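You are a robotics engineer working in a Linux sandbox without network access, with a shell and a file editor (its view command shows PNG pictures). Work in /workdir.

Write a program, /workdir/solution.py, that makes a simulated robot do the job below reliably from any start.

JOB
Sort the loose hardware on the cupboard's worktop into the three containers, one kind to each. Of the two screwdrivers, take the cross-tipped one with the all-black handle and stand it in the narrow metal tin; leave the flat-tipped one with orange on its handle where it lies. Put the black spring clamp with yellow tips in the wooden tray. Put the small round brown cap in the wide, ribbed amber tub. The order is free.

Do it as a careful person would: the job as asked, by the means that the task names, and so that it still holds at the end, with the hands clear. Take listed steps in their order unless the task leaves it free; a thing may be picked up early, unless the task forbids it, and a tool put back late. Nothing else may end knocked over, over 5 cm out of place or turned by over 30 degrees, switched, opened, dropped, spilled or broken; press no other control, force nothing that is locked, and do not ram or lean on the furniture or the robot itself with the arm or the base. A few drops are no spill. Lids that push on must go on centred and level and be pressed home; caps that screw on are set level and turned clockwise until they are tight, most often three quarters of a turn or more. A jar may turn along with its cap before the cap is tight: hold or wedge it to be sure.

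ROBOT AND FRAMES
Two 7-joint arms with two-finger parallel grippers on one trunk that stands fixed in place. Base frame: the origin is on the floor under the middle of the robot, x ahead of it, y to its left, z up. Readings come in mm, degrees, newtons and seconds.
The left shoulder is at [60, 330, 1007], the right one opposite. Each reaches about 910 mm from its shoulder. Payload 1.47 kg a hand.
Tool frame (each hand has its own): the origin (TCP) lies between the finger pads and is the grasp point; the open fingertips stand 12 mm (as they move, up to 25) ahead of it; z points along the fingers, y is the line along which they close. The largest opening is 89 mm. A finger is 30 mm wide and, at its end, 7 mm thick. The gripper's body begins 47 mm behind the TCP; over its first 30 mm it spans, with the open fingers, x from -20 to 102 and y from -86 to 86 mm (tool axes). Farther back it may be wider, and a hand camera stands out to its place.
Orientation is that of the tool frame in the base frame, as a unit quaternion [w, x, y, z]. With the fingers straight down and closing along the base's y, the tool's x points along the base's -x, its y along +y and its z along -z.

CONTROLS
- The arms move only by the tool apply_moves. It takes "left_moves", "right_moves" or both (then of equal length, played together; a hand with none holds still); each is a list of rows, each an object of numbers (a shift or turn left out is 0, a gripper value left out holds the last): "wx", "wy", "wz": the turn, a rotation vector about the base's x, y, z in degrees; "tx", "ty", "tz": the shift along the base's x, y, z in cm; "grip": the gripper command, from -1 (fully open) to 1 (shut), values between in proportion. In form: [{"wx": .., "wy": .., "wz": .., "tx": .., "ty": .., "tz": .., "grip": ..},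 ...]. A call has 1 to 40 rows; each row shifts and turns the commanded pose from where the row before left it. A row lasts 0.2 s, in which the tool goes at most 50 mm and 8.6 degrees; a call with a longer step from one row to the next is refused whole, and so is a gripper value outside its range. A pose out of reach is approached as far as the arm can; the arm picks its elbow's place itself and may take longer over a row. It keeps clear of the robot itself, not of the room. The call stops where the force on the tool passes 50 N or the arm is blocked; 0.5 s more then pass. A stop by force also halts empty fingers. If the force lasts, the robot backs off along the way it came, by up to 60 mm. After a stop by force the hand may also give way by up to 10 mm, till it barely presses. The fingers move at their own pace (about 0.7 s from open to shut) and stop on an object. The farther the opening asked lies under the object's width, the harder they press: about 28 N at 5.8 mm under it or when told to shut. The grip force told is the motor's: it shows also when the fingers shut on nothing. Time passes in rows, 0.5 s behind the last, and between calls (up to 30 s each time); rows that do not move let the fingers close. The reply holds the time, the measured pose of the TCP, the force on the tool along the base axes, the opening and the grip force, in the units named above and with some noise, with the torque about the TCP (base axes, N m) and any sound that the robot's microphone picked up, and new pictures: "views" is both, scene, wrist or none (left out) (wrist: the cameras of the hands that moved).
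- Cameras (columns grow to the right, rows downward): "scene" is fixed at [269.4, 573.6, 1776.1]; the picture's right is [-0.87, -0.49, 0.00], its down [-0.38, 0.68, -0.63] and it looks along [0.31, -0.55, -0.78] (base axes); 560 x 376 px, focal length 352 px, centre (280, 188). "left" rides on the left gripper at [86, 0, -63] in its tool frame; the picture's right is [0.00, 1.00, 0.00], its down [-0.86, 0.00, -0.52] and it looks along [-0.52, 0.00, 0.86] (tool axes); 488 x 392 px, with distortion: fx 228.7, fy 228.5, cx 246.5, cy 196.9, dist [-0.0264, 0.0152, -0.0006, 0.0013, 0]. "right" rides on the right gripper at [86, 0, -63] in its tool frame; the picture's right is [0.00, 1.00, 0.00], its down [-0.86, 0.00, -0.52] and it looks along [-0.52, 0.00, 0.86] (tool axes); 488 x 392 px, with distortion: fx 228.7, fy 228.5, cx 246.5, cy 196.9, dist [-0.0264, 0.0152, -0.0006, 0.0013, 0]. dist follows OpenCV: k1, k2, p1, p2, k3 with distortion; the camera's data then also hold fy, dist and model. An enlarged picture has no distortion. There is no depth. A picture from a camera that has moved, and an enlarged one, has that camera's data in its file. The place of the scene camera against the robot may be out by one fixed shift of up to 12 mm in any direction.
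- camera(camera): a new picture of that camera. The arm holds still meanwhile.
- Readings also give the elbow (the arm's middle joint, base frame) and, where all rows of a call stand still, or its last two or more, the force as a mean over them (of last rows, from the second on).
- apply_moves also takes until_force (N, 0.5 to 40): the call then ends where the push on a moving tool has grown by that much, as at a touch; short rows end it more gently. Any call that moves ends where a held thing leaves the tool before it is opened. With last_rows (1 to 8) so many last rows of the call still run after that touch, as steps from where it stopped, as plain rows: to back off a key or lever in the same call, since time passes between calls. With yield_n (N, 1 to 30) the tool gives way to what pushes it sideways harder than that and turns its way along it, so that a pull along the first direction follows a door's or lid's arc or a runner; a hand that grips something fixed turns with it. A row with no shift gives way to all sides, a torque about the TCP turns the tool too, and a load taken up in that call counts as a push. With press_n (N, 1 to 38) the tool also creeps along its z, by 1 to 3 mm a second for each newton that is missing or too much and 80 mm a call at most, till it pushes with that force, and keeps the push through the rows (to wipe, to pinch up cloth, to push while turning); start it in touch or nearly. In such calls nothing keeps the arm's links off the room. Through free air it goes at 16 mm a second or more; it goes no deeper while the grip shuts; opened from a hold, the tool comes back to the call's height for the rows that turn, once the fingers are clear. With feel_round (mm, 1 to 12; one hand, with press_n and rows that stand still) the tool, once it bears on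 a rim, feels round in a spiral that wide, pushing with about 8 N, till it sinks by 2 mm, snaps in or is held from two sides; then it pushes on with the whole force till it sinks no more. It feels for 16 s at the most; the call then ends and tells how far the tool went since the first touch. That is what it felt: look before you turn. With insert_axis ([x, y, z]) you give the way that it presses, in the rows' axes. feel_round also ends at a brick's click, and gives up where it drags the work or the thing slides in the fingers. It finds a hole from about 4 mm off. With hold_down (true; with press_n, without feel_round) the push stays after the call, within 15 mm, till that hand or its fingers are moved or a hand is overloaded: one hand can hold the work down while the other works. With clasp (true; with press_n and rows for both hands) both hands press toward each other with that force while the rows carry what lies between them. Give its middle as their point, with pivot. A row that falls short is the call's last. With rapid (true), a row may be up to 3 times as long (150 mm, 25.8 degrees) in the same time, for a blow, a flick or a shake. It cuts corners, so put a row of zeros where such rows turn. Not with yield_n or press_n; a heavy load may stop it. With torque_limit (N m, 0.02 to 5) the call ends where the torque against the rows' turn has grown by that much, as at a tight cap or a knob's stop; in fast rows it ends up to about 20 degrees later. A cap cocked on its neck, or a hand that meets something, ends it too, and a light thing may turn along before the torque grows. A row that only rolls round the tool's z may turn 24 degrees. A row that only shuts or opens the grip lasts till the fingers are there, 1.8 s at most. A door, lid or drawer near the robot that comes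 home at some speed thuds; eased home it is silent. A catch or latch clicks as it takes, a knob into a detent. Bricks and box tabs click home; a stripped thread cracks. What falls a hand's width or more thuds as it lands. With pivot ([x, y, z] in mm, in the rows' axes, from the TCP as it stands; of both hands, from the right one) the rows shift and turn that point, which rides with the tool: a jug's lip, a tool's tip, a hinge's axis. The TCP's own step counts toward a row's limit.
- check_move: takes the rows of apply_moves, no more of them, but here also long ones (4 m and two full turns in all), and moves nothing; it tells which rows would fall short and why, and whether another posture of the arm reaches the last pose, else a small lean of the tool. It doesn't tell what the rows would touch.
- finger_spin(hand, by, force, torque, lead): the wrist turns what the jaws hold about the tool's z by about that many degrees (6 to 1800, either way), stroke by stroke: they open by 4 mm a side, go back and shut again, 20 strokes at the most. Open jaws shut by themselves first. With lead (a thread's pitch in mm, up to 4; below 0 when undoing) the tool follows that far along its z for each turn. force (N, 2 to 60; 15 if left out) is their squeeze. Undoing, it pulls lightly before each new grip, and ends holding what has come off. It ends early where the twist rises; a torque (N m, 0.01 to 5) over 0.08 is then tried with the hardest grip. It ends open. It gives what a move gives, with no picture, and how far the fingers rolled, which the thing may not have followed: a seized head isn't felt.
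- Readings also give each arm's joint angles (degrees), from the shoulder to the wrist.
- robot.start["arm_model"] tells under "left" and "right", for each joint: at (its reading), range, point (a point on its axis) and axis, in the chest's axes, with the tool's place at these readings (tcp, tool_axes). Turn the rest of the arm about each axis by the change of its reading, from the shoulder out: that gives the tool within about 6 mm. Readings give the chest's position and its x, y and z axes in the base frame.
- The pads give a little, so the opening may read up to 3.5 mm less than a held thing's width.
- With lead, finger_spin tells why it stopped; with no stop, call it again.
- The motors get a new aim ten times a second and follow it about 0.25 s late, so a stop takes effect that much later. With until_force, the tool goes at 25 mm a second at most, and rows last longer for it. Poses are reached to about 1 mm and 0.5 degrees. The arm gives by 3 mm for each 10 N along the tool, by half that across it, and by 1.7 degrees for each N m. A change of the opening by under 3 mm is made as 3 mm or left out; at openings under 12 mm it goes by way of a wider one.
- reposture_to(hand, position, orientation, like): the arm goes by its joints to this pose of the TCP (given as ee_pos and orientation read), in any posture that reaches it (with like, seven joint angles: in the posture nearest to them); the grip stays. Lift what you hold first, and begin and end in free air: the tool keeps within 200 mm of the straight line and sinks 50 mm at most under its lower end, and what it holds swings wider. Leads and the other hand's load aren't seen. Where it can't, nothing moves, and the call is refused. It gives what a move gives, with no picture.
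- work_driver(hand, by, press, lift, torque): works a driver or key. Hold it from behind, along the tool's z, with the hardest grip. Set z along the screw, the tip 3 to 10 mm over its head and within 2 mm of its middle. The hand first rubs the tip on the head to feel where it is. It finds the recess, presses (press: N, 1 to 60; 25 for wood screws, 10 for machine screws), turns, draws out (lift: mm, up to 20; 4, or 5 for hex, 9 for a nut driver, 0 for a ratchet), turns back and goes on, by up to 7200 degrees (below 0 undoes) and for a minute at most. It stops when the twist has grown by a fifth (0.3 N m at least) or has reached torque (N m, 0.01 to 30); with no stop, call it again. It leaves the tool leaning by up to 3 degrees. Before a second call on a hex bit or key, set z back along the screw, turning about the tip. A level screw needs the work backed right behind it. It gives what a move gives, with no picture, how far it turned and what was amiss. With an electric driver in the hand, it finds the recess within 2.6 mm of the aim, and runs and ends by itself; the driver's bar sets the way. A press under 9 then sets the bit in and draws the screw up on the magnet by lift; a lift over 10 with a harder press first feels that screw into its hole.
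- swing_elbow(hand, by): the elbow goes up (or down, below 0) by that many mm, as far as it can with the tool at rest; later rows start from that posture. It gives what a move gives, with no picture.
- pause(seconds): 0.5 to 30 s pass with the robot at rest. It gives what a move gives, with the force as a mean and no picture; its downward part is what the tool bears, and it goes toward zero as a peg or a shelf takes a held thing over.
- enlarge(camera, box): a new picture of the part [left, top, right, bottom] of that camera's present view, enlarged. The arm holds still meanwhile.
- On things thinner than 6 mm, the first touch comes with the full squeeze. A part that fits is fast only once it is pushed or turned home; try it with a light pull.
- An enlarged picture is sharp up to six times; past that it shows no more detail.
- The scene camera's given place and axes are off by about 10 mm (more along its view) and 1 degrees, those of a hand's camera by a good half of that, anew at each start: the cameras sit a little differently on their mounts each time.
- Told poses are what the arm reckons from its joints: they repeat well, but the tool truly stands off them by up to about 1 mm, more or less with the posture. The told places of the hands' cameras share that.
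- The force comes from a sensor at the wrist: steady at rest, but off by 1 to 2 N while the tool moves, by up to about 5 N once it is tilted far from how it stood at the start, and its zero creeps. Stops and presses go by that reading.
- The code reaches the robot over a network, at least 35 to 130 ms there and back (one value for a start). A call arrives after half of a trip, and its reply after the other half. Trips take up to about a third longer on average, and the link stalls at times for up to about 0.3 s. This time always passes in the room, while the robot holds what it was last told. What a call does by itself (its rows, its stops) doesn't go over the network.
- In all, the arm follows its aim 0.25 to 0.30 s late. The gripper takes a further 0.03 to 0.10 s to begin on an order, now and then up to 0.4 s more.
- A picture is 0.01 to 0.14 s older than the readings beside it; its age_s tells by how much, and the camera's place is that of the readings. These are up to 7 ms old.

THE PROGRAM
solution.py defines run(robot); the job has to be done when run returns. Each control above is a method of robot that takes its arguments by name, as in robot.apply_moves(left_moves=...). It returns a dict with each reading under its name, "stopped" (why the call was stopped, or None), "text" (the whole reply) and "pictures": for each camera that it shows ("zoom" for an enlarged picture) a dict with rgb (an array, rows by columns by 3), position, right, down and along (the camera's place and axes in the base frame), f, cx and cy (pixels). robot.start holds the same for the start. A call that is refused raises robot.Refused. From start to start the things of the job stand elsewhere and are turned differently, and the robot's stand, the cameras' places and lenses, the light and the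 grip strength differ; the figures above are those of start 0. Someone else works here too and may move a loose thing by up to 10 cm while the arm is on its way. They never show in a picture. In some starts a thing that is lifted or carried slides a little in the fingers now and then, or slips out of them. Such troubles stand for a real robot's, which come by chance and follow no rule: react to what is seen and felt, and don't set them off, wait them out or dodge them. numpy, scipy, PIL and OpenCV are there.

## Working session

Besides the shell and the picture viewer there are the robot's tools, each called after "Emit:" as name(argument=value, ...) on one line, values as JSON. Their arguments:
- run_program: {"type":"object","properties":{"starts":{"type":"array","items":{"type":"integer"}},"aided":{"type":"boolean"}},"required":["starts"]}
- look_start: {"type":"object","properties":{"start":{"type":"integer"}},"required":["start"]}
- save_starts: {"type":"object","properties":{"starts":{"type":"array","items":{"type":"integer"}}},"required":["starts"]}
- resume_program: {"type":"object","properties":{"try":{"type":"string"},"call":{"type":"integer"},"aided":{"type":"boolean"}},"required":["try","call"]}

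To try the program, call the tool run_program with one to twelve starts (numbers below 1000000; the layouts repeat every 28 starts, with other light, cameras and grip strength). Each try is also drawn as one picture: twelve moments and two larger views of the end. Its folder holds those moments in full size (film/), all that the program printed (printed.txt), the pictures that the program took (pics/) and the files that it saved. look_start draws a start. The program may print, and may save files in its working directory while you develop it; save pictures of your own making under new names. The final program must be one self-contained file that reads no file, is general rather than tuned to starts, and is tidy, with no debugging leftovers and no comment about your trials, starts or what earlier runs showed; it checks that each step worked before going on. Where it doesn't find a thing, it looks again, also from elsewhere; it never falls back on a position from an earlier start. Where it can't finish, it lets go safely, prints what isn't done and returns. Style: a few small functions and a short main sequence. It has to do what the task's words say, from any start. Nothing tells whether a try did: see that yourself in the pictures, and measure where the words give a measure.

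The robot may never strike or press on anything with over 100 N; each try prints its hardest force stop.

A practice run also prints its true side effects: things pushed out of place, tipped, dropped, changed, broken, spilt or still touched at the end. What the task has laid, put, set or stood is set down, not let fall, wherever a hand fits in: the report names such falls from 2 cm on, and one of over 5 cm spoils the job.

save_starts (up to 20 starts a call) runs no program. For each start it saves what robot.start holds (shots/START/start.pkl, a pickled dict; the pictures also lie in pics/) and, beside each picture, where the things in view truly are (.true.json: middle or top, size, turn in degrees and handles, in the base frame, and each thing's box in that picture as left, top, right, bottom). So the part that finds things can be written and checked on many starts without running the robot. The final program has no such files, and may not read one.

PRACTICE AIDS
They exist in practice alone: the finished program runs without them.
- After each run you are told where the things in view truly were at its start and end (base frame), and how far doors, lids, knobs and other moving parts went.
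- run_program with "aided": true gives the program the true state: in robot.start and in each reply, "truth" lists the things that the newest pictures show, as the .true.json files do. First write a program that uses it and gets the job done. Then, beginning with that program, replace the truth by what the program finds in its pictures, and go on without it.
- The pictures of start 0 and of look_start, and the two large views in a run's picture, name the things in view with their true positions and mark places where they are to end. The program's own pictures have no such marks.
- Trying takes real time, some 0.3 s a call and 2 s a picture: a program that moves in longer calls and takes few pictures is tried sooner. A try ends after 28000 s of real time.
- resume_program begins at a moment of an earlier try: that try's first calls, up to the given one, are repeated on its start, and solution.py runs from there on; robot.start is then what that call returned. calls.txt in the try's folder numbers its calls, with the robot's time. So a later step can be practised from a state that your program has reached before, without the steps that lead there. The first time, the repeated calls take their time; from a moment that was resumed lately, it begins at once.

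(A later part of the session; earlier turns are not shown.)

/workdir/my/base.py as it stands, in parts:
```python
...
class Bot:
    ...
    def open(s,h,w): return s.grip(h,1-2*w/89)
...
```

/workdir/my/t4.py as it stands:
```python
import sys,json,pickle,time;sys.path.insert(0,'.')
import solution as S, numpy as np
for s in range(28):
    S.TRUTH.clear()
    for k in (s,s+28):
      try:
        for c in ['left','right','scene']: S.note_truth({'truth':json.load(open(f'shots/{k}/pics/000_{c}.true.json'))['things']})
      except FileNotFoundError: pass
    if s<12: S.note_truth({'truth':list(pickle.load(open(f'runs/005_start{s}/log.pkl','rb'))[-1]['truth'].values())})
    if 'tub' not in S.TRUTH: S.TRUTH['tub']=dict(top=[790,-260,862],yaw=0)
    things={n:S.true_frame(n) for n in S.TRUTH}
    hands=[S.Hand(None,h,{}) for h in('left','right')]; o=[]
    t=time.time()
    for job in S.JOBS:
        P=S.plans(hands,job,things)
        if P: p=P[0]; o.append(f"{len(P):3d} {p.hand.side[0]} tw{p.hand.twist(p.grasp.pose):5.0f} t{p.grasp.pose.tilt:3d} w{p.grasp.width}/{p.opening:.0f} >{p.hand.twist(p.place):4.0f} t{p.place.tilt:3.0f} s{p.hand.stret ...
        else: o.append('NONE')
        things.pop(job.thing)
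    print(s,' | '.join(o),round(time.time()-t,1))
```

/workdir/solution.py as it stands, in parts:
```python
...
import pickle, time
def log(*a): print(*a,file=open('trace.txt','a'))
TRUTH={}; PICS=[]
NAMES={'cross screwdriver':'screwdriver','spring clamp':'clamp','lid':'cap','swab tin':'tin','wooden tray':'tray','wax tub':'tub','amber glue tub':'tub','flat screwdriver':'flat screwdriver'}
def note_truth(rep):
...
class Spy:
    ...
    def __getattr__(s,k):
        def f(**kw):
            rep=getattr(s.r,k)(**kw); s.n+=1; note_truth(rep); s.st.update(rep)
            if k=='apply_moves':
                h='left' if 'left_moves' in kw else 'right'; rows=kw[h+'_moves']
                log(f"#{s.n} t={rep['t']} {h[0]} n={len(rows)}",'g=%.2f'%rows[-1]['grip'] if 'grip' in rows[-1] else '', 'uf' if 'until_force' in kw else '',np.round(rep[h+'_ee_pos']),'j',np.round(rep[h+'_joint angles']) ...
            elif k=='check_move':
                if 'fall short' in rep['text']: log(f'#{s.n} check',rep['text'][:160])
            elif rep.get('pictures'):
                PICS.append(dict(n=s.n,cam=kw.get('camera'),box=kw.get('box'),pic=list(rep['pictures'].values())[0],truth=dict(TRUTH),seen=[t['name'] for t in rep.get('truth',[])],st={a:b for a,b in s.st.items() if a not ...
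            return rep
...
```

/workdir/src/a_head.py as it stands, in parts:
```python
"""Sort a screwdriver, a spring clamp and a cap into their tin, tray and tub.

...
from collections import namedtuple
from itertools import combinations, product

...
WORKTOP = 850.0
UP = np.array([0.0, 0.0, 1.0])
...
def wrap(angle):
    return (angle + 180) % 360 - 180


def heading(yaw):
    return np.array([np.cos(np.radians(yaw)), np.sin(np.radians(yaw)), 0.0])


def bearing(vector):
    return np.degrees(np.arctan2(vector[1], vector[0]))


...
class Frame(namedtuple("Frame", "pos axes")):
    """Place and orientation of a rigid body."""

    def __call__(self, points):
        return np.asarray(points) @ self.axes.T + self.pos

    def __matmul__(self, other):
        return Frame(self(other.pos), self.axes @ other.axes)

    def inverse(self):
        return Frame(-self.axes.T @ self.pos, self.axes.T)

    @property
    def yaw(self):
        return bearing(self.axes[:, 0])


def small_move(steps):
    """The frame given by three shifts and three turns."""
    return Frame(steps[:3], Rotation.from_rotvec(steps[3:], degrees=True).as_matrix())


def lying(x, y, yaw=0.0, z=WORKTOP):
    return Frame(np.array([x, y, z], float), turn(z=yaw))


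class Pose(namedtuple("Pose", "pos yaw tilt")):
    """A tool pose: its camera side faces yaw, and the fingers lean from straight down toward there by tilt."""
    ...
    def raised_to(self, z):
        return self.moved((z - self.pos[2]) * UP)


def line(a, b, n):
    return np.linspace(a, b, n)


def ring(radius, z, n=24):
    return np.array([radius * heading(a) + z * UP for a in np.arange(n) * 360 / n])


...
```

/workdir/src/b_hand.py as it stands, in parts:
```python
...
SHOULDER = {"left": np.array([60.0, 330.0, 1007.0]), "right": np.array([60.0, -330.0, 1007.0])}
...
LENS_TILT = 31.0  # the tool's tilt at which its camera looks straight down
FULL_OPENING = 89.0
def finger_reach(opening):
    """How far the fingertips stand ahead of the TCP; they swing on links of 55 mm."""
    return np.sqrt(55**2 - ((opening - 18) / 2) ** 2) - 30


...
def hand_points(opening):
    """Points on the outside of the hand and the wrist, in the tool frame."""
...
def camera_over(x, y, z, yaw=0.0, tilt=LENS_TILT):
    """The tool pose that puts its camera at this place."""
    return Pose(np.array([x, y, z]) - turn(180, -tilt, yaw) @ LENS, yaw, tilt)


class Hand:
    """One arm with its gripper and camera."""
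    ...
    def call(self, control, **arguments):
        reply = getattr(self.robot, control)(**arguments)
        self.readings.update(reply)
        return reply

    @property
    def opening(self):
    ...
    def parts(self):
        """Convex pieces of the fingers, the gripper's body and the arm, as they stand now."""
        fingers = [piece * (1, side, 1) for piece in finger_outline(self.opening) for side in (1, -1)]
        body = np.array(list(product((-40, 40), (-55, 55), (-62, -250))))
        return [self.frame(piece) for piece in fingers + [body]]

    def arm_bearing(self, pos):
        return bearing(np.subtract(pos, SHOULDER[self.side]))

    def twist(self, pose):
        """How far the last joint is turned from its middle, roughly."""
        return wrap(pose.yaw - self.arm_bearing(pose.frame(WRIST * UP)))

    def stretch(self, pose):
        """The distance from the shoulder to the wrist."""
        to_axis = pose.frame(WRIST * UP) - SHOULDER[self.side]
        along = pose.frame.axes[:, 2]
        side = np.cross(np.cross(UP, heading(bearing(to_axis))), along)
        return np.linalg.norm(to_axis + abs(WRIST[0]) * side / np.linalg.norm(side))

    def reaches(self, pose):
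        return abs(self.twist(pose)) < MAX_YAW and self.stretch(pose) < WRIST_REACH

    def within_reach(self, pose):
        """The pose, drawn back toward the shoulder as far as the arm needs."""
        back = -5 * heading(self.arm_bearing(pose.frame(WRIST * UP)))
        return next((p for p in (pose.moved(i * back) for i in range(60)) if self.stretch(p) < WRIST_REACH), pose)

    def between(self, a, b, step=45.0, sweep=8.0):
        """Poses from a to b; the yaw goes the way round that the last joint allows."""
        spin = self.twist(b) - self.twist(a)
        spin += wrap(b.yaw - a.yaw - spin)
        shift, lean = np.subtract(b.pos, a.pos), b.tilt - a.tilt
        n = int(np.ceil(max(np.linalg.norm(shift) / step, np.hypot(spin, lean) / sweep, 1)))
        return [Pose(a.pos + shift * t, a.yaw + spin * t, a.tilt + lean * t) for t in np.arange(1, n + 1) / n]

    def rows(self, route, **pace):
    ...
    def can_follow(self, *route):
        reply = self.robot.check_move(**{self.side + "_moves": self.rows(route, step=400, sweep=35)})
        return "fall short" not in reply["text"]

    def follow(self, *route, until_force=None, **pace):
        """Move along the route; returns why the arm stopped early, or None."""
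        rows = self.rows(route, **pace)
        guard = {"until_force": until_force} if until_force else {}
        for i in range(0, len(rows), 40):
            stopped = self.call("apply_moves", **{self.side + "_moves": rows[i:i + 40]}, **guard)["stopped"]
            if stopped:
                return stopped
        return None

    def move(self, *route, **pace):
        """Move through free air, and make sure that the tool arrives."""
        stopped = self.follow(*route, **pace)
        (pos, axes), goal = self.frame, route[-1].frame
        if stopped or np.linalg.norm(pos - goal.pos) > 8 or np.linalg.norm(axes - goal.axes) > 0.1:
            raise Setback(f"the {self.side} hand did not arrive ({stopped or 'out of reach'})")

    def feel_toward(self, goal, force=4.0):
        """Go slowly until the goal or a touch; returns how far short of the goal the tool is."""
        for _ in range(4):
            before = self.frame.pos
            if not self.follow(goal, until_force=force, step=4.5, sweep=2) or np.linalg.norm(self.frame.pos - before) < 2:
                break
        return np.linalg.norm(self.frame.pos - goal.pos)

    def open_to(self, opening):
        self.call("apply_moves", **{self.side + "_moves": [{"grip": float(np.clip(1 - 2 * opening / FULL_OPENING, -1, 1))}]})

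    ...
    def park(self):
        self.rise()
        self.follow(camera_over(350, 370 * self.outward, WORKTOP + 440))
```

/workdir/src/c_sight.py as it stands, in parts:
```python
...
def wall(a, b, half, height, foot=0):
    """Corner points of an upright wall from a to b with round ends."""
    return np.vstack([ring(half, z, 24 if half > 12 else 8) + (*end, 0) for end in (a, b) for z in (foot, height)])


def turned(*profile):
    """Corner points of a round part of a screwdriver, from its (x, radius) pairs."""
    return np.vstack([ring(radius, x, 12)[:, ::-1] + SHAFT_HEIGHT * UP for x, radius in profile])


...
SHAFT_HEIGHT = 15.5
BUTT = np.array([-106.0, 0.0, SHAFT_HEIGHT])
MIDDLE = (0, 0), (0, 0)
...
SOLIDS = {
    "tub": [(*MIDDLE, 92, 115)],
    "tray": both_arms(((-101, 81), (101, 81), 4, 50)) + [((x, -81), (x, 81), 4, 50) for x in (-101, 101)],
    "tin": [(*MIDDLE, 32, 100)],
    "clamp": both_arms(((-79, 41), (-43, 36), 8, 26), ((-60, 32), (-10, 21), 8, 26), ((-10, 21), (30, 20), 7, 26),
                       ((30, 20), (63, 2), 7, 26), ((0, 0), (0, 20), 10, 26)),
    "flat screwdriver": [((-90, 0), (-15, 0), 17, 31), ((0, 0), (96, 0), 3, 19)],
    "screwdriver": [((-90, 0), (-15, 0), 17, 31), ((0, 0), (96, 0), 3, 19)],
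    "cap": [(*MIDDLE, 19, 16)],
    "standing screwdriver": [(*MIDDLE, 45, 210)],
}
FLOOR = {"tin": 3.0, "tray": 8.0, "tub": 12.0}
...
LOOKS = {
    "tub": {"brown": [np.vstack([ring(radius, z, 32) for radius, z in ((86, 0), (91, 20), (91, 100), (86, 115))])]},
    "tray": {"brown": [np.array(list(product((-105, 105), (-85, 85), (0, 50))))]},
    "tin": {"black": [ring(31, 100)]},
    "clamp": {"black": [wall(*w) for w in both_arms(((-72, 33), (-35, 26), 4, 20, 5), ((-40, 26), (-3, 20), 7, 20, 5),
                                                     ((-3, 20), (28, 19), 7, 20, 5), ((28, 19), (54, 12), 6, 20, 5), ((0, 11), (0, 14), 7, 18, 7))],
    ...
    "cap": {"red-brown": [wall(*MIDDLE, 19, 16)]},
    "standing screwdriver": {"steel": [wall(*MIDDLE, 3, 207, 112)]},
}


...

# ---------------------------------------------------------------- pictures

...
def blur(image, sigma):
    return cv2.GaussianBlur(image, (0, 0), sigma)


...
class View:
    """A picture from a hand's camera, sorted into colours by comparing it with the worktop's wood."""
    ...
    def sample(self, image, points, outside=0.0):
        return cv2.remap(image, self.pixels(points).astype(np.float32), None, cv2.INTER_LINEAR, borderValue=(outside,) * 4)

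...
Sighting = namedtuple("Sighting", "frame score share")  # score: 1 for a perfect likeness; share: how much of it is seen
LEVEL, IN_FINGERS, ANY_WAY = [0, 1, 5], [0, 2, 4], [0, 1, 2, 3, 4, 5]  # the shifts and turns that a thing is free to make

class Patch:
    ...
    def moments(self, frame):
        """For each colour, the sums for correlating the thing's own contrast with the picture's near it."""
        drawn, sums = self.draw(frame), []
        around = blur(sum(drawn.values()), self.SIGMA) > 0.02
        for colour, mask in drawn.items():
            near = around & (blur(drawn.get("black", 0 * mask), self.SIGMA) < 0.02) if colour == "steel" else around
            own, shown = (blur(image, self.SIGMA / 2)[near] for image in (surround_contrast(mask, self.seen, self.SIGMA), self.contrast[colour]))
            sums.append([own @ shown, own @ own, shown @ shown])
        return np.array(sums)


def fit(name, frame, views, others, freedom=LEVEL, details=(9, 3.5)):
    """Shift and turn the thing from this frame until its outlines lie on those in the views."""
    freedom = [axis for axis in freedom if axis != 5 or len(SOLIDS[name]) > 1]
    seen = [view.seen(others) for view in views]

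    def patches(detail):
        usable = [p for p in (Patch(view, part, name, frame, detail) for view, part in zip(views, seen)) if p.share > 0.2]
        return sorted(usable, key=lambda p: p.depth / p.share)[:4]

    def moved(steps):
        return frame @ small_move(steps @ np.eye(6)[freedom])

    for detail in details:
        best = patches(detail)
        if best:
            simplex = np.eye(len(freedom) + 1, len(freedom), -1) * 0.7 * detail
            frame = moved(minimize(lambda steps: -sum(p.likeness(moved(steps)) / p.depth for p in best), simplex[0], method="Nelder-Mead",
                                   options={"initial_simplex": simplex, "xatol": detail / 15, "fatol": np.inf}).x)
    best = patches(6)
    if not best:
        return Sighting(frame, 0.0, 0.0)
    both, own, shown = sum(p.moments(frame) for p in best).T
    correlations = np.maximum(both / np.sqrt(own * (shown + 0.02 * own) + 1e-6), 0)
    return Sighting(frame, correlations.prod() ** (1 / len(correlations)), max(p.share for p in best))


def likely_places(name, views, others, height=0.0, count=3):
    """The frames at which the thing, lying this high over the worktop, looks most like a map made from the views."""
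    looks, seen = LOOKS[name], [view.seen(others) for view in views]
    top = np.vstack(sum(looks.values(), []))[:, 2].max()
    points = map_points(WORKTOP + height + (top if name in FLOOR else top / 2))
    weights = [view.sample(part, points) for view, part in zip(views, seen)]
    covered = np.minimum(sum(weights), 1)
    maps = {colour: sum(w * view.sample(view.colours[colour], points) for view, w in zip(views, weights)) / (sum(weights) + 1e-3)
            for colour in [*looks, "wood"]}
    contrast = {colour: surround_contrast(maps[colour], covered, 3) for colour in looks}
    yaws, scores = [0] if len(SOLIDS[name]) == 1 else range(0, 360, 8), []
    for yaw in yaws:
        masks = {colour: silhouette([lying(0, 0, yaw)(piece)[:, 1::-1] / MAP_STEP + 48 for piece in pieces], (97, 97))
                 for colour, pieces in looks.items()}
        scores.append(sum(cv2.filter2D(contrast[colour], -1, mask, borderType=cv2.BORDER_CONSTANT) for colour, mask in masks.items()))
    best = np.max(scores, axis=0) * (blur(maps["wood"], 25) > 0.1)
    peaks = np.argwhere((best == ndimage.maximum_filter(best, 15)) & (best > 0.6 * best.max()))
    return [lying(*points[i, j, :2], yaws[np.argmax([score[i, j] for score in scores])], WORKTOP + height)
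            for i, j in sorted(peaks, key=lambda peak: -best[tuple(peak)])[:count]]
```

View /workdir/my/a.png

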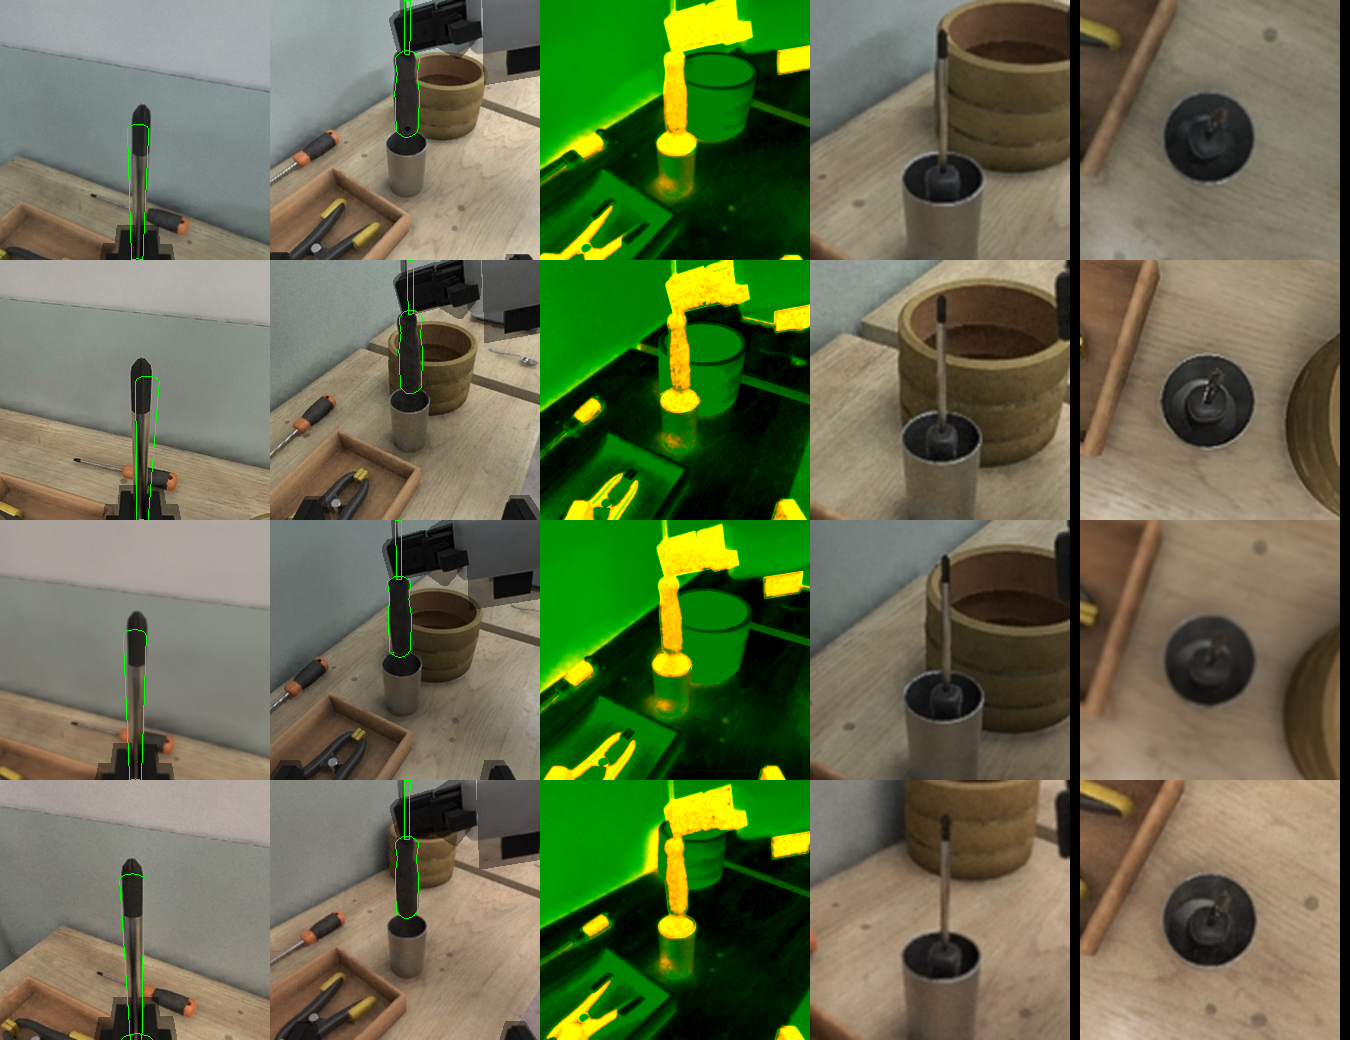

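```bash
cd /workdir && python - <<'E'
s=open('src/c_sight.py').read()
s=s.replace('''    "standing screwdriver": {"steel": [wall(*MIDDLE, 3, 207, 112)]},
}
''','''    "standing screwdriver": {"steel": [wall(*MIDDLE, 3, 207, 125)], "black": [wall(*MIDDLE, 3, 207, 192)]},
}
LOOKS["handle"] = {"black": LOOKS["screwdriver"]["black"]}
ROUND = ("tub", "tin", "cap", "standing screwdriver")
''')
s=s.replace("axis != 5 or len(SOLIDS[name]) > 1]","axis != 5 or name not in ROUND]").replace("[0] if len(SOLIDS[name]) == 1 else","[0] if name in ROUND else")
s=s.replace('''drawn.get("black", 0 * mask)''','''drawn["black"]''')
s=s.replace("LEVEL, IN_FINGERS, ANY_WAY = [0, 1, 5], [0, 2, 4], [0, 1, 2, 3, 4, 5]  # the shifts and turns that a thing is free to make",
"LYING, PINCHED, LEANING = [0, 1, 5], [0, 2, 4], [0, 1, 3, 4]  # which of the three shifts and three turns a thing can make").replace("freedom=LEVEL","freedom=LYING")
s+='''

def shows_orange(driver, views, others):
    """Whether there is orange on the handle of a screwdriver that lies here."""
    points = driver(line(BUTT, SHAFT_HEIGHT * UP, 30))[None]
    seen = [view.sample(view.seen(others), points) for view in views]
    return sum(np.vdot(part, view.sample(view.colours["orange"], points)) for view, part in zip(views, seen)) > 0.12 * np.sum(seen)


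def search(name, views, others, height=0.0):
    """The best sighting of the thing anywhere in these views."""
    found = [fit(name, frame, views, others) for frame in likely_places(name, views, others, height)]
    found = [s for s in found if s.share > 0.5 and not (name == "screwdriver" and shows_orange(s.frame, views, others))]
    return max(found, key=lambda s: s.score, default=Sighting(None, 0.0, 0.0))
'''
open('src/c_sight.py','w').write(s)

s=open('src/b_hand.py').read()
s=s.replace('''        reply = getattr(self.robot, control)(**arguments)
''','''        try:
            reply = getattr(self.robot, control)(**arguments)
        except self.robot.Refused as refusal:
            raise Setback(f"the {self.side} arm refused a call ({refusal})") from None
''')
s=s.replace('''        reply = self.robot.check_move(**{self.side + "_moves": self.rows(route, step=400, sweep=35)})
        return "fall short" not in reply["text"]''','''        rows = self.rows(route, step=400, sweep=35)
        return "fall short" not in self.call("check_move", **{self.side + "_moves": rows[:40]})["text"]''')
s=s.replace('''    @property
    def frame(self):
        w,''','''    @property
    def holding(self):
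        return self.readings[self.side + "_finger_force"] > 8 and self.opening > 3

    @property
    def frame(self):
        w,''')
s=s.replace('''        self.rise()
        self.follow(camera_over(350, 370 * self.outward, WORKTOP + 440))''','''        self.rise()
        self.follow(camera_over(350, 370 * self.outward, WORKTOP + 440))
        self.open_to(FULL_OPENING)''')
open('src/b_hand.py','w').write(s)
E
cat > src/d_jobs.py <<'E'


# ---------------------------------------------------------------- room for the hand

MARGIN = 22.0  # kept between a travelling hand, with its load, and everything else
NO_LOAD = np.empty((0, 3))


def gaps(points, things):
    """For each wall of the things, how far the points are beside it and above it."""
    for name, frame in things.items():
        local = frame.inverse()(points)
        for a, b, half, height in SOLIDS[name]:
            span, offset = np.subtract(b, a), local[:, :2] - a
            along = np.clip(offset @ span / max(span @ span, 1), 0, 1)
            yield np.linalg.norm(offset - along[:, None] * span, axis=1) - half, local[:, 2] - height


def clearance(points, things):
    """The least distance from these points to any of the things; below 0 where they overlap."""
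    return min((np.maximum(beside, above).min() for beside, above in gaps(points, things)), default=np.inf)


def solid_points(name):
    """Points round a thing, in its own frame."""
    return np.vstack([line((*a, z), (*b, z), 6) + rim for a, b, half, height in SOLIDS[name]
                      for z in (0, height) for rim in ring(half, 0, 6)])


def without(things, *names):
    return {name: frame for name, frame in things.items() if name not in names}


def free_route(hand, things, goal, load=NO_LOAD, lowest=0.0):
    """Poses from the hand's place to one over the goal, each lifted just enough to pass over the things."""
    start, shape = hand.pose, np.vstack([hand_points(hand.opening), load])
    poses, route = [start, *hand.between(start, goal, step=30)], []
    for t, pose in zip(np.linspace(0, 1, len(poses)), poses):
        pose = hand.within_reach(pose.raised_to(max(start.pos[2] + t**3 * (goal.pos[2] - start.pos[2]), lowest)))
        points = pose.frame(shape)
        lifts = [(MARGIN - above - 3 * np.maximum(beside - MARGIN, 0)).max() for beside, above in gaps(points, things)]
        route.append(hand.within_reach(pose.moved(max(0, WORKTOP + MARGIN - points[:, 2].min(), *lifts) * UP)))
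    return route


# ---------------------------------------------------------------- choosing a grasp

Grasp = namedtuple("Grasp", "pose width cost")
Plan = namedtuple("Plan", "hand grasp opening place")
HOVER = 100.0


def pinch(point, yaw, tilt, width, cost, floor):
    """The grasp whose pads meet this point, with the closed fingertips just over the floor."""
    lean = np.radians(tilt)
    z = floor + 2.5 + finger_reach(width) * np.cos(lean) + 14 * abs(np.sin(lean))
    pos = point - (z - point[2]) * np.tan(lean) * heading(yaw)
    return Grasp(Pose(np.array([*pos[:2], z]), yaw, tilt), width, cost)


def cap_grasps(cap):
    for yaw, tilt in product(range(-180, 180, 15), (17, 21, 25, 29)):
        yield pinch(cap((0, 0, 9)) + 4 * heading(yaw), yaw, tilt, 38, (tilt - 17) / 2, cap.pos[2])


def clamp_grasps(clamp):
    """Across the body near the pivot, or else on one of the two handles."""
    spots = [(4, 0, 0, 58, 0), (18, 0, 0, 56, 3), (-44, 32, -12, 20, 20), (-44, -32, 12, 20, 20)]
    for (x, y, angle, width, cost), flip, tilt in product(spots, (0, 180), (0, 12, 24, 36, -12)):
        yield pinch(clamp((x, y, 12)), clamp.yaw + angle + flip, tilt, width, cost + abs(tilt - 12) / 8, clamp.pos[2])


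def screwdriver_grasps(driver):
    """On the shaft, so that the handle can go all the way down into the tin."""
    for x, tilt in product((20, 32, 44), (-16, -8, 0)):
        yield pinch(driver((x, 0, SHAFT_HEIGHT)), driver.yaw, tilt, 6, (x - 20) / 6 + (tilt + 16) / 6, driver.pos[2])


# ---------------------------------------------------------------- choosing how to set down

def level_tilt(held):
    """The tool's tilt at which the held thing is level, as it lay."""
    return np.degrees(np.arctan2(held.axes[0, 2], -held.axes[2, 2]))


def tub_places(hand, tub, held):
    """The hand only fits with its widest part in the tub's middle and its camera over the rim."""
    for swing in (0, 20, -20):
        pose = Pose(tub((0, 0, 105)), hand.arm_bearing(tub.pos) + swing, level_tilt(held))
        along, depth = pose.frame.axes[:, 2], pose.frame(held.pos)[2] - tub.pos[2] - FLOOR["tub"]
        yield pose.moved(-along * depth / along[2]), abs(swing) / 10


def tray_places(hand, tray, held):
    """The clamp lies level, about along the tray and in its middle."""
    skew = (Pose(np.zeros(3), 0, level_tilt(held)).frame @ held).yaw
    for flip, swing, nearer in product((0, 180), (0, 12, -12, 24, -24), (0, 10)):
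        pose = Pose(np.zeros(3), tray.yaw + flip + swing - skew, level_tilt(held))
        spot = tray((0, 0, FLOOR["tray"])) - nearer * heading(hand.arm_bearing(tray.pos))
        pose = pose.moved(spot - (pose.frame @ held)((-8, 0, 0)))
        room = clearance((pose.frame @ held)(solid_points("clamp")), {"tray": tray})
        if room > 6:
            yield pose, max(16 - room, 0) / 4 + abs(swing) / 24


def tin_places(hand, tin, held):
    """The screwdriver stands upright on its butt in the tin's middle."""
    for swing in (0, 15, -15, 30, -30, 45, -45):
        pose = Pose(np.zeros(3), hand.arm_bearing(tin.pos) + swing, level_tilt(held) + 90)
        yield pose.moved(tin((0, 0, FLOOR["tin"])) - (pose.frame @ held)(BUTT)), abs(swing) / 15


Job = namedtuple("Job", "thing container grasps places")
JOBS = [Job("clamp", "tray", clamp_grasps, tray_places),
        Job("cap", "tub", cap_grasps, tub_places),
        Job("screwdriver", "tin", screwdriver_grasps, tin_places)]


def entry(job, place):
    """The pose from which the thing is lowered into its container, just over the rim."""
    rise = SOLIDS[job.container][0][3] - FLOOR[job.container] + MARGIN + 3
    axis = place.frame.axes[:, 2] if job.container == "tub" else -UP
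    return place.moved(axis * rise / axis[2])


def strain(hand, pose):
    return max(abs(hand.twist(pose)) - 60, 0) / 25 + max(hand.stretch(pose) - 520, 0) / 30


def best_place(hand, job, things, held, opening, yaw):
    """The (cost, pose) of the best way to set the held thing down, the hand now facing yaw; None if there is none."""
    others, shape, options = without(things, job.thing, "tub" if job.container == "tub" else None), hand_points(opening + 8), []
    for pose, cost in job.places(hand, things[job.container], held):
        if hand.reaches(pose) and hand.reaches(entry(job, pose)):
            room = clearance(pose.frame(shape), others)
            if room > 0:
                options.append((cost + strain(hand, pose) + max(12 - room, 0) + abs(wrap(pose.yaw - yaw)) / 60, pose))
    return min(options, key=lambda option: option[0], default=None)


def plans(hands, job, things):
    """All ways to do the job that leave the hand room, the best one first."""
    thing, found = things[job.thing], []
    for grasp in job.grasps(thing):
        able = [hand for hand in hands if hand.reaches(grasp.pose) and hand.reaches(grasp.pose.moved(HOVER * UP))]
        if not able:
            continue
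        rooms = []
        for gap in (13, 9, 5):
            opening = min(grasp.width + 2 * gap, FULL_OPENING)
            points = grasp.pose.frame(hand_points(opening))
            rooms.append((min(clearance(points, without(things, job.thing)), clearance(points, {job.thing: thing}) + 2), opening))
        room, opening = max(rooms)
        for hand in able if room > 1 else []:
            place = best_place(hand, job, things, grasp.pose.frame.inverse() @ thing, grasp.width, grasp.pose.yaw)
            if place:
                cost = grasp.cost + place[0] + strain(hand, grasp.pose) + 2 * max(8 - room, 0)
                found.append((cost, Plan(hand, grasp, opening, place[1])))
    return [plan for _, plan in sorted(found, key=lambda option: option[0])]
E
cat > src/e_main.py <<'E'


# ---------------------------------------------------------------- keeping track of the worktop

LIKE = 0.42  # the least score at which a thing counts as seen
SURVEY = [(670, 170, 440, 0, 31), (470, 220, 440, 0, 31), (600, 170, 350, -70, 31), (600, 170, 350, 60, 10)]
SURVEY_SHIFTS = [(0, 0, 0), (-50, 90, 0), (0, -90, 20)]


class Bench:
    """The two hands, and where they last saw each thing."""

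    def __init__(self, robot):
        readings = dict(robot.start)
        self.hands = [Hand(robot, side, readings) for side in SHOULDER]
        self.things, self.put_away, self.shifts = {}, set(), cycle(SURVEY_SHIFTS)

    def other(self, hand):
        return self.hands[hand is self.hands[0]]

    def travel(self, hand, goal, load=NO_LOAD, exactly=True):
        """Go to the goal, or to a free pose near it, by the lowest route that the arm can follow."""
        for lowest in WORKTOP + np.array([0, 150, 260]):
            route = free_route(hand, self.things, goal, load, lowest) + [goal] * exactly
            if hand.can_follow(*route):
                return hand.move(*route)
        raise Setback(f"the {hand.side} arm has no free way")

    def look(self, hand, pose=None):
        if pose:
            self.travel(hand, pose, exactly=False)
            hand.open_to(FULL_OPENING)
        picture = hand.call("enlarge", camera=hand.side, box=[0, 0, 488, 392])["pictures"]["zoom"]
        return View(picture, hand, [part for each in self.hands for part in each.parts()])

    def look_down(self, spot, back=0.0):
        """Look at this spot from above with the nearer hand, the other one out of the way."""
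        hand = self.hands[int(spot[1] < 0)]
        self.other(hand).park()
        return self.look(hand, camera_over(spot[0] - back, spot[1], WORKTOP + 340, hand.arm_bearing(spot) / 2))

    def look_across(self, hand, container, facing):
        """Look at a container from the side of the other hand, which works there."""
        target = self.things[container]((0, 0, 110))
        eye = target + 290 * heading(facing + 90 * hand.outward) - 50 * heading(facing) + 220 * UP
        return self.look(hand, camera_over(*eye, bearing(target - eye), LENS_TILT + 45))

    def survey(self):
        """Look over the whole worktop with both cameras, from other places each time."""
        views, shift = [], next(self.shifts)
        for hand in self.hands:
            self.other(hand).park()
            own = []
            for *eye, yaw, tilt in SURVEY:
                x, y, z = np.add(eye, shift)
                own.append(self.look(hand, camera_over(x, y * hand.outward, WORKTOP + z, yaw * hand.outward, tilt)))
            calibrate(hand, own)
            views += own
        self.update(views)

    def update(self, views, names=LOOSE, hiding=None):
        """Correct the places of these things; one that is not where it was is searched for, or else forgotten."""
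        for name in (name for name in names if name not in self.put_away):
            others = {**without(self.things, name), **(hiding or {})}
            if name in self.things:
                sighting = fit(name, self.things[name], views, others)
                if sighting.share < 0.5:
                    continue
            if name not in self.things or sighting.score < LIKE + 0.15:
                known = [sighting] if name in self.things else []
                sighting = max(known + [search(name, views, others)], key=lambda s: s.score)
            if sighting.score > LIKE:
                self.things[name] = sighting.frame
            else:
                self.things.pop(name, None)


# ---------------------------------------------------------------- the steps of a job

def choose_plan(bench, job):
    """Look at the thing from straight above, and choose how to take it."""
    for _ in range(3):
        if job.thing not in bench.things or job.container not in bench.things:
            raise Setback(f"the {job.thing} or the {job.container} was not found")
        spot = bench.things[job.thing].pos
        bench.update([bench.look_down(spot)])
        if job.thing in bench.things and job.container in bench.things and np.linalg.norm(bench.things[job.thing].pos - spot) < 30:
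            break
    else:
        raise Setback(f"the {job.thing} does not lie still")
    for plan in plans(bench.hands, job, bench.things)[:12]:
        hover = plan.grasp.pose.moved(HOVER * UP)
        if plan.hand.can_follow(hover, plan.grasp.pose, hover, entry(job, plan.place), plan.place):
            return plan
    raise Setback(f"there is no room to take the {job.thing}")


def check_still_there(bench, hand, name):
    before = bench.things[name]
    now, score, _ = fit(name, before, [bench.look(hand)], without(bench.things, name))
    if score < 0.3 or np.linalg.norm(now.pos - before.pos) > 13 or abs(wrap(now.yaw - before.yaw)) > 10:
        raise Setback(f"the {name} is no longer where it lay")


def pick_up(bench, job, plan):
    """Take the thing and lift it off the worktop; returns its frame in the hand."""
    hand, grasp = plan.hand, plan.grasp
    bench.other(hand).park()
    hand.open_to(plan.opening)
    bench.travel(hand, grasp.pose.moved(HOVER * UP))
    check_still_there(bench, hand, job.thing)
    if hand.feel_toward(grasp.pose) > 4:
        raise Setback(f"the fingers met something on their way to the {job.thing}")
    check_still_there(bench, hand, job.thing)
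    hand.open_to(0)
    if not hand.holding or abs(hand.opening - grasp.width) > 3 + grasp.width / 8:
        hand.open_to(plan.opening)
        raise Setback(f"the fingers did not close on the {job.thing}")
    return hand.frame.inverse() @ bench.things.pop(job.thing)


def check_held(bench, job, hand, held, side_view=None):
    """Make sure that the hand still has the thing; returns its frame in the hand, where it may have slid."""
    if job.thing == "clamp":
        sighting = fit("clamp", hand.frame @ held, [bench.look(hand)], {}, PINCHED)
    elif job.thing == "screwdriver" and side_view:
        sighting = fit("handle", hand.frame @ held, [side_view], {"tin": bench.things["tin"]}, PINCHED)
    else:
        sighting = Sighting(None, 0.0, 0.0)
    if not hand.holding:
        raise Setback(f"the {job.thing} slipped out of the fingers")
    return hand.frame.inverse() @ sighting.frame if sighting.score > LIKE else held


def line_up(bench, job, hand, held):
    """Bring the thing over its container, looking at both until they are in line; returns the pose for setting it down."""
    for looks in range(5):
        option = job.container in bench.things and best_place(hand, job, bench.things, held, hand.opening, hand.pose.yaw)
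        if not option:
            raise Setback(f"the {job.container} is not in reach")
        place = option[1]
        lined_up = looks and np.linalg.norm((entry(job, place).frame @ held).pos - hand.frame(held.pos)) < 10
        bench.travel(hand, entry(job, place), held(solid_points(job.thing)))
        if lined_up:
            return place
        side_view = bench.look_across(bench.other(hand), job.container, place.yaw if job.container == "tin" else hand.arm_bearing(place.pos))
        held = check_held(bench, job, hand, held, side_view)
        bench.update([bench.look(hand), side_view], [job.container], {job.thing: hand.frame @ held})
    raise Setback(f"the {job.thing} does not line up with the {job.container}")


def set_down(job, hand, place):
    """Lower the thing until it rests in the container, let go and draw the hand out."""
    above = entry(job, place)
    down = (place.pos - above.pos) / np.linalg.norm(place.pos - above.pos)
    if hand.feel_toward(place.moved(15 * down), force=3) > 15 + 16 or not hand.holding:
        hand.follow(above, step=10)
        raise Setback(f"the {job.thing} did not come to rest in the {job.container}")
    hand.open_to(hand.opening + 8)
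    if job.container == "tin":
        hand.open_to(80)
        hand.follow(hand.pose.moved(-85 * heading(hand.pose.yaw)), step=10)
    else:
        hand.feel_toward(above, force=6)
    hand.rise()


def is_put_away(bench, job):
    """Look whether the thing is in its container, and note it if so."""
    if job.container not in bench.things:
        return False
    name, container = job.thing, bench.things[job.container]
    if name == "screwdriver":
        name, views = "standing screwdriver", [bench.look_down(container.pos, back) for back in (130, 90)]
        leans = [container @ small_move(np.array([0, 0, 0, x, y, 0])) for x, y in product((-9, -3, 3, 9), repeat=2)]
        found = [fit(name, frame, views, {}, LEANING) for frame in leans]
    else:
        views = [bench.look_down(container.pos)]
        found = [fit(name, frame, views, {}) for frame in likely_places(name, views, {}, FLOOR[job.container], container.pos)]
    inside = [s for s in found if s.score > LIKE and np.linalg.norm((s.frame.pos - container.pos)[:2]) < 65]
    if inside:
        bench.things.pop(job.thing, None)
        bench.things[name] = container if job.thing == "screwdriver" else max(inside, key=lambda s: s.score).frame
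        bench.put_away.add(job.thing)
    return bool(inside)


def put_back(bench, job, plan, held):
    """Lay a thing that cannot be put away down where it lay."""
    hand, spot = plan.hand, plan.grasp.pose
    with suppress(Setback):
        bench.travel(hand, spot.moved(40 * UP), held(solid_points(job.thing)))
    hand.feel_toward(hand.pose.raised_to(spot.pos[2] - 2))
    hand.open_to(plan.opening)


def do_job(bench, job):
    plan = choose_plan(bench, job)
    hand, held = plan.hand, pick_up(bench, job, plan)
    try:
        hand.move(hand.pose.moved(30 * UP), step=15)
        held = check_held(bench, job, hand, held)
        set_down(job, hand, line_up(bench, job, hand, held))
    except Setback:
        if hand.holding:
            put_back(bench, job, plan, held)
        raise
    if not is_put_away(bench, job):
        raise Setback(f"the {job.thing} is not to be seen in the {job.container}")


def run(robot):
    bench, reasons = Bench(robot), {}
    for job in [job for _ in range(2) for job in JOBS for _ in range(4)]:
        if job.thing in bench.put_away:
            continue
        try:
            if job.thing not in bench.things or job.container not in bench.things:
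                bench.survey()
            if job.thing not in reasons or not is_put_away(bench, job):
                do_job(bench, job)
        except Setback as setback:
            reasons[job.thing] = setback
            for hand in bench.hands:
                hand.rise()
    for hand in bench.hands:
        hand.park()
    for job in JOBS:
        if job.thing not in bench.put_away:
            print(f"Not done: the {job.thing} is not in the {job.container}; {reasons[job.thing]}.")
E
python - <<'E'
s=open('src/a_head.py').read()
s=s.replace("from itertools import combinations, product","from contextlib import suppress\nfrom itertools import combinations, cycle, product")
open('src/a_head.py','w').write(s)
s=open('src/c_sight.py').read()
s=s.replace('ROUND = (','LOOSE = ("tub", "tray", "tin", "clamp", "flat screwdriver", "screwdriver", "cap")\nROUND = (')
s=s.replace("def likely_places(name, views, others, height=0.0, count=3):","def likely_places(name, views, others, height=0.0, near=None, count=3):")
s=s.replace('''    best = np.max(scores, axis=0) * (blur(maps["wood"], 25) > 0.1)
''','''    allowed = blur(maps["wood"], 25) > 0.1 if near is None else np.linalg.norm((points - near)[..., :2], axis=2) < 65
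    best = np.max(scores, axis=0) * allowed
''')
open('src/c_sight.py','w').write(s)
E
cat > my/dbg.py <<'E'


# ---- DEBUG (not in the final file)
import pickle, time, traceback
def log(*a): print(*a,file=open('trace.txt','a'))
TRUTH={}; PICS=[]
NAMES={'cross screwdriver':'screwdriver','spring clamp':'clamp','lid':'cap','swab tin':'tin','wooden tray':'tray','wax tub':'tub','amber glue tub':'tub','flat screwdriver':'flat screwdriver'}
def note_truth(rep):
    for t in rep.get('truth',[]):
        n=NAMES.get(t['name'])
        if n and ('centre' in t or n not in TRUTH or 'centre' not in TRUTH[n] or n in('tub','tin')):
            c=t.get('centre',t.get('top')); o=TRUTH.get(n)
            if o and 'centre' in o and 'centre' not in t and np.hypot(*np.subtract(c,o['centre'])[:2])<2: continue
            TRUTH[n]=t
def true_frame(n):
    t=TRUTH[n]; c=t.get('centre',t.get('top')); yaw=t['yaw'] if 'centre' in t else 90
    f=lying(c[0],c[1],yaw)
    return Frame(f((8,-22.5,0)),f.axes) if n=='clamp' else f
def _r(a): return '['+' '.join(str(int(round(v))) for v in a)+']'
class Spy:
    def __init__(s,robot): s.r=robot; s.start=robot.start; s.Refused=robot.Refused; s.n=0; s.st=dict(robot.start); note_truth(robot.start)
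    def __getattr__(s,k):
        def f(**kw):
            rep=getattr(s.r,k)(**kw); s.n+=1; note_truth(rep); s.st.update(rep)
            if k=='apply_moves':
                h='left' if 'left_moves' in kw else 'right'; rows=kw[h+'_moves']
                log(f"#{s.n} t={rep['t']} {h[0]} n={len(rows)}",'g=%.2f'%rows[-1]['grip'] if 'grip' in rows[-1] else '', 'uf' if 'until_force' in kw else '',_r(rep[h+'_ee_pos']),'j',_r(rep[h+'_joint angles']),'w',rep[h+'_width'],'F',rep[h+'_force'],(rep['stopped'] or '')[11:70],*[f'{a}={b}' for a,b in rep.items() if 'sound' in a])
            elif k=='check_move':
                if 'fall short' in rep['text']: log(f'#{s.n} check',rep['text'][:160])
            elif rep.get('pictures'):
                log(f'#{s.n} pic {len(PICS)}',kw['camera'])
                PICS.append(dict(n=s.n,cam=kw.get('camera'),box=kw.get('box'),pic=list(rep['pictures'].values())[0],truth=dict(TRUTH),seen=[t['name'] for t in rep.get('truth',[])],st={a:b for a,b in s.st.items() if a not in('pictures','truth','text','arm_model')}))
            return rep
        return f
_fit=fit
def fit(name,frame,views,others,freedom=LYING,**k):
    s=_fit(name,frame,views,others,freedom,**k); e=''
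    if name in TRUTH and freedom==LYING:
        t=true_frame(name); y=wrap(s.frame.yaw-t.yaw); e='err'+_r([*t.inverse()(s.frame.pos)[:2],0 if name in ROUND else (y+90)%180-90 if name=='tray' else y])
    d=frame.inverse()@s.frame
    if s.share: log(f'  fit {name} {s.score:.2f}/{s.share:.1f}',_r([*s.frame.pos,s.frame.yaw]),'d',_r([*d.pos,*Rotation.from_matrix(d.axes).as_rotvec(degrees=True)]),e,'by',sys._getframe(2 if '<' in sys._getframe(1).f_code.co_name else 1).f_code.co_name)
    return s
import sys
_cal=calibrate
def calibrate(hand,views): _cal(hand,views); log('CAL',hand.side,np.round(hand.mount_error,2).tolist()); PICS[-1]['cal']=hand.mount_error
_cp=choose_plan
def choose_plan(b,job):
    p=_cp(b,job); g=p.grasp.pose; log('PLAN',job.thing,p.hand.side,_r([*g.pos,g.yaw,g.tilt]),p.grasp.width,p.opening,'->',_r([*p.place.pos,p.place.yaw,p.place.tilt])); return p
class Setback(Exception):
    def __init__(s,*a): super().__init__(*a); log('SETBACK',*a); print('sb:',a[0][:48]+('..slip' if 'left the tool' in a[0] else ''))
_run=run
def run(robot):
    try: _run(Spy(robot))
    finally: pickle.dump(PICS,open('log.pkl','wb'))
E
cat > my/mk.sh <<'E'
cd /workdir; cat src/a_head.py src/b_hand.py src/c_sight.py src/d_jobs.py src/e_main.py > my/clean.py
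if [ "$1" = final ]; then cp my/clean.py solution.py; else cat my/clean.py my/dbg.py > solution.py; fi; python -m py_compile solution.py; rm -rf __pycache__; wc -l my/clean.py
E
sh my/mk.sh && python my/t4.py | cut -c1-52 | awk '$0!~/w58\/84/ || /NONE/'; python my/t4.py | grep NONE
```

```text
927 my/clean.py
4  15 l tw  -91 t 12 w20/46 > -76 t 12 s527 |  76 r 
7  25 l tw   29 t 36 w58/68 > -74 t 36 s502 |  41 r 
```

Emit:
run_program(starts=[18,19,7,6], aided=true)

```text
start 18: the program ran to its end; ended at 519 s after 439 calls; force stops 0; side effects: none; picture: runs/009_start18/film.png
truly, at the start (base frame, mm): cross screwdriver middle [467.0, -149.0, 865.0], turned 95.0 degrees; swab tin top [590.0, -142.0, 853.0], turned 90.0 degrees; spring clamp middle [575.0, 233.0, 863.0], turned -167.0 degrees; wooden tray top [610.0, 38.0, 858.0], turned 88.0 degrees; lid middle [470.0, -292.0, 858.0], turned 90.0 degrees; wooden tray middle [610.0, 38.0, 875.0], turned 90.0 degrees; swab tin middle [590.0, -142.0, 900.0], turned 90.0 degrees; amber glue tub middle [630.0, -302.0, 907.0], turned 90.0 degrees
truly, at the end (base frame, mm): cross screwdriver middle [589.0, -139.0, 955.0], turned 101.0 degrees; swab tin top [590.0, -142.0, 853.0], turned 90.0 degrees; spring clamp middle [590.0, 40.0, 871.0], turned 91.0 degrees; wooden tray top [610.0, 38.0, 858.0], turned 88.0 degrees; lid middle [653.0, -299.0, 870.0], turned 33.0 degrees; wax tub top [632.0, -302.0, 862.0], turned 90.0 degrees; teaspoon middle [500.0, -550.0, 857.0], turned 170.0 degrees; amber glue tub middle [632.0, -302.0, 907.0], turned 90.0 degrees
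truly, parts that move: right glue cupboard door turns from 0 (shut) to 108 (open) degrees: 0 at the start, 0 to 0 on the way, 0 at the end
sb: the screwdriver slipped out of the fingers
sb: the screwdriver is not to be seen in the tin
sb: the screwdriver or the tin was not found
sb: there is no room to take the screwdriver
sb: there is no room to take the screwdriver
sb: there is no room to take the screwdriver
sb: there is no room to take the screwdriver
sb: there is no room to take the screwdriver
Not done: the screwdriver is not in the tin; there is no room to take the screwdriver.

start 19: the program ran to its end; ended at 393 s after 330 calls; force stops 0; side effects: none; picture: runs/009_start19/film.png
truly, at the start (base frame, mm): cross screwdriver middle [425.0, 70.0, 865.0], turned 77.0 degrees; swab tin top [590.0, -30.0, 853.0], turned 90.0 degrees; spring clamp middle [535.0, 404.0, 863.0], turned 81.0 degrees; wooden tray top [610.0, 150.0, 858.0], turned 88.0 degrees; lid middle [470.0, -180.0, 858.0], turned 90.0 degrees; wax tub top [728.0, -253.0, 862.0], turned -70.0 degrees; swab tin middle [590.0, -30.0, 900.0], turned 90.0 degrees; wooden tray middle [610.0, 150.0, 875.0], turned 90.0 degrees
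truly, at the end (base frame, mm): cross screwdriver middle [471.0, 134.0, 887.0], turned 47.0 degrees; swab tin top [590.0, -30.0, 853.0], turned 90.0 degrees; spring clamp middle [590.0, 150.0, 871.0], turned 91.0 degrees; wooden tray top [610.0, 150.0, 858.0], turned 88.0 degrees; lid middle [751.0, -247.0, 870.0], turned 87.0 degrees; wax tub top [730.0, -252.0, 862.0], turned -70.0 degrees; teaspoon middle [500.0, -500.0, 857.0], turned 170.0 degrees
truly, parts that move: right glue cupboard door turns from 0 (shut) to 108 (open) degrees: 0 at the start, 0 to 0 on the way, 0 at the end; left glue cupboard door turns from 0 (shut) to 108 (open) degrees: 0 at the start, 0 to 0 on the way, 0 at the end
sb: the fingers met something on their way to the sc
sb: the left hand did not arrive (stopped in row 9 (..slip
sb: there is no room to take the screwdriver
sb: there is no room to take the screwdriver
sb: there is no room to take the screwdriver
sb: there is no room to take the screwdriver
sb: there is no room to take the screwdriver
sb: there is no room to take the screwdriver
Not done: the screwdriver is not in the tin; there is no room to take the screwdriver.

start 7: the program ran to its end; ended at 724 s after 606 calls; force stops 0; side effects: glue refill/cap on the floor; picture: runs/009_start7/film.png
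truly, at the start (base frame, mm): cross screwdriver middle [396.0, -206.0, 865.0], turned 96.0 degrees; swab tin top [590.0, -152.0, 853.0], turned 90.0 degrees; spring clamp middle [532.0, 208.0, 863.0], turned 4.0 degrees; wooden tray top [610.0, 28.0, 858.0], turned 88.0 degrees; lid middle [470.0, -302.0, 858.0], turned 90.0 degrees; wax tub top [630.0, -312.0, 862.0], turned 90.0 degrees; wooden tray middle [610.0, 28.0, 875.0], turned 90.0 degrees; swab tin middle [590.0, -152.0, 900.0], turned 90.0 degrees; amber glue tub middle [630.0, -312.0, 907.0], turned 90.0 degrees
truly, at the end (base frame, mm): cross screwdriver middle [586.0, -153.0, 955.0], turned -151.0 degrees; swab tin top [589.0, -152.0, 853.0], turned 90.0 degrees; spring clamp middle [630.0, 28.0, 871.0], turned -90.0 degrees; wooden tray top [610.0, 28.0, 858.0], turned 88.0 degrees; lid middle [443.0, -946.0, 8.0], turned -72.0 degrees; wax tub top [630.0, -312.0, 862.0], turned 90.0 degrees; teaspoon middle [500.0, -550.0, 857.0], turned 170.0 degrees; amber glue tub middle [630.0, -312.0, 907.0], turned 90.0 degrees
truly, parts that move: left glue cupboard door turns from 0 (shut) to 108 (open) degrees: 0 at the start, 0 to 0 on the way, 0 at the end; right glue cupboard door turns from 0 (shut) to 108 (open) degrees: 0 at the start, 0 to 0 on the way, 0 at the end
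sb: the cap slipped out of the fingers
sb: the cap or the tub was not found
sb: the cap or the tub was not found
sb: the cap or the tub was not found
sb: the right hand did not arrive (stopped in row 2 ..slip
sb: the screwdriver is not to be seen in the tin
sb: the screwdriver or the tin was not found
sb: the cap or the tub was not found
sb: the cap or the tub was not found
sb: the cap or the tub was not found
sb: the cap or the tub was not found
Not done: the cap is not in the tub; the cap or the tub was not found.

start 6: the program ran to its end; ended at 450 s after 383 calls; force stops 0; side effects: none; picture: runs/009_start6/film.png
truly, at the start (base frame, mm): cross screwdriver middle [450.0, -180.0, 865.0], turned 95.0 degrees; swab tin top [654.0, -50.0, 853.0], turned 90.0 degrees; spring clamp middle [494.0, 262.0, 863.0], turned 148.0 degrees; wooden tray top [674.0, 130.0, 858.0], turned 88.0 degrees; lid middle [534.0, -200.0, 858.0], turned 90.0 degrees; swab tin middle [654.0, -50.0, 900.0], turned 90.0 degrees
truly, at the end (base frame, mm): cross screwdriver middle [651.0, -53.0, 955.0], turned -151.0 degrees; swab tin top [654.0, -50.0, 853.0], turned 90.0 degrees; spring clamp middle [640.0, 136.0, 871.0], turned 90.0 degrees; wooden tray top [674.0, 130.0, 858.0], turned 88.0 degrees; lid middle [748.0, -272.0, 870.0], turned 87.0 degrees; wax tub top [726.0, -274.0, 862.0], turned 36.0 degrees; teaspoon middle [500.0, -550.0, 857.0], turned 170.0 degrees
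truly, parts that move: left glue cupboard door turns from 0 (shut) to 108 (open) degrees: 0 at the start, 0 to 0 on the way, 0 at the end; right glue cupboard door turns from 0 (shut) to 108 (open) degrees: 0 at the start, 0 to 0 on the way, 0 at the end
sb: the right hand did not arrive (stopped in row 6 ..slip
sb: the screwdriver is not to be seen in the tin
sb: the right arm has no free way
sb: the right arm has no free way
sb: the right arm has no free way
sb: the right arm has no free way
sb: the right arm has no free way
sb: the right arm has no free way
Not done: the screwdriver is not in the tin; the right arm has no free way.
```

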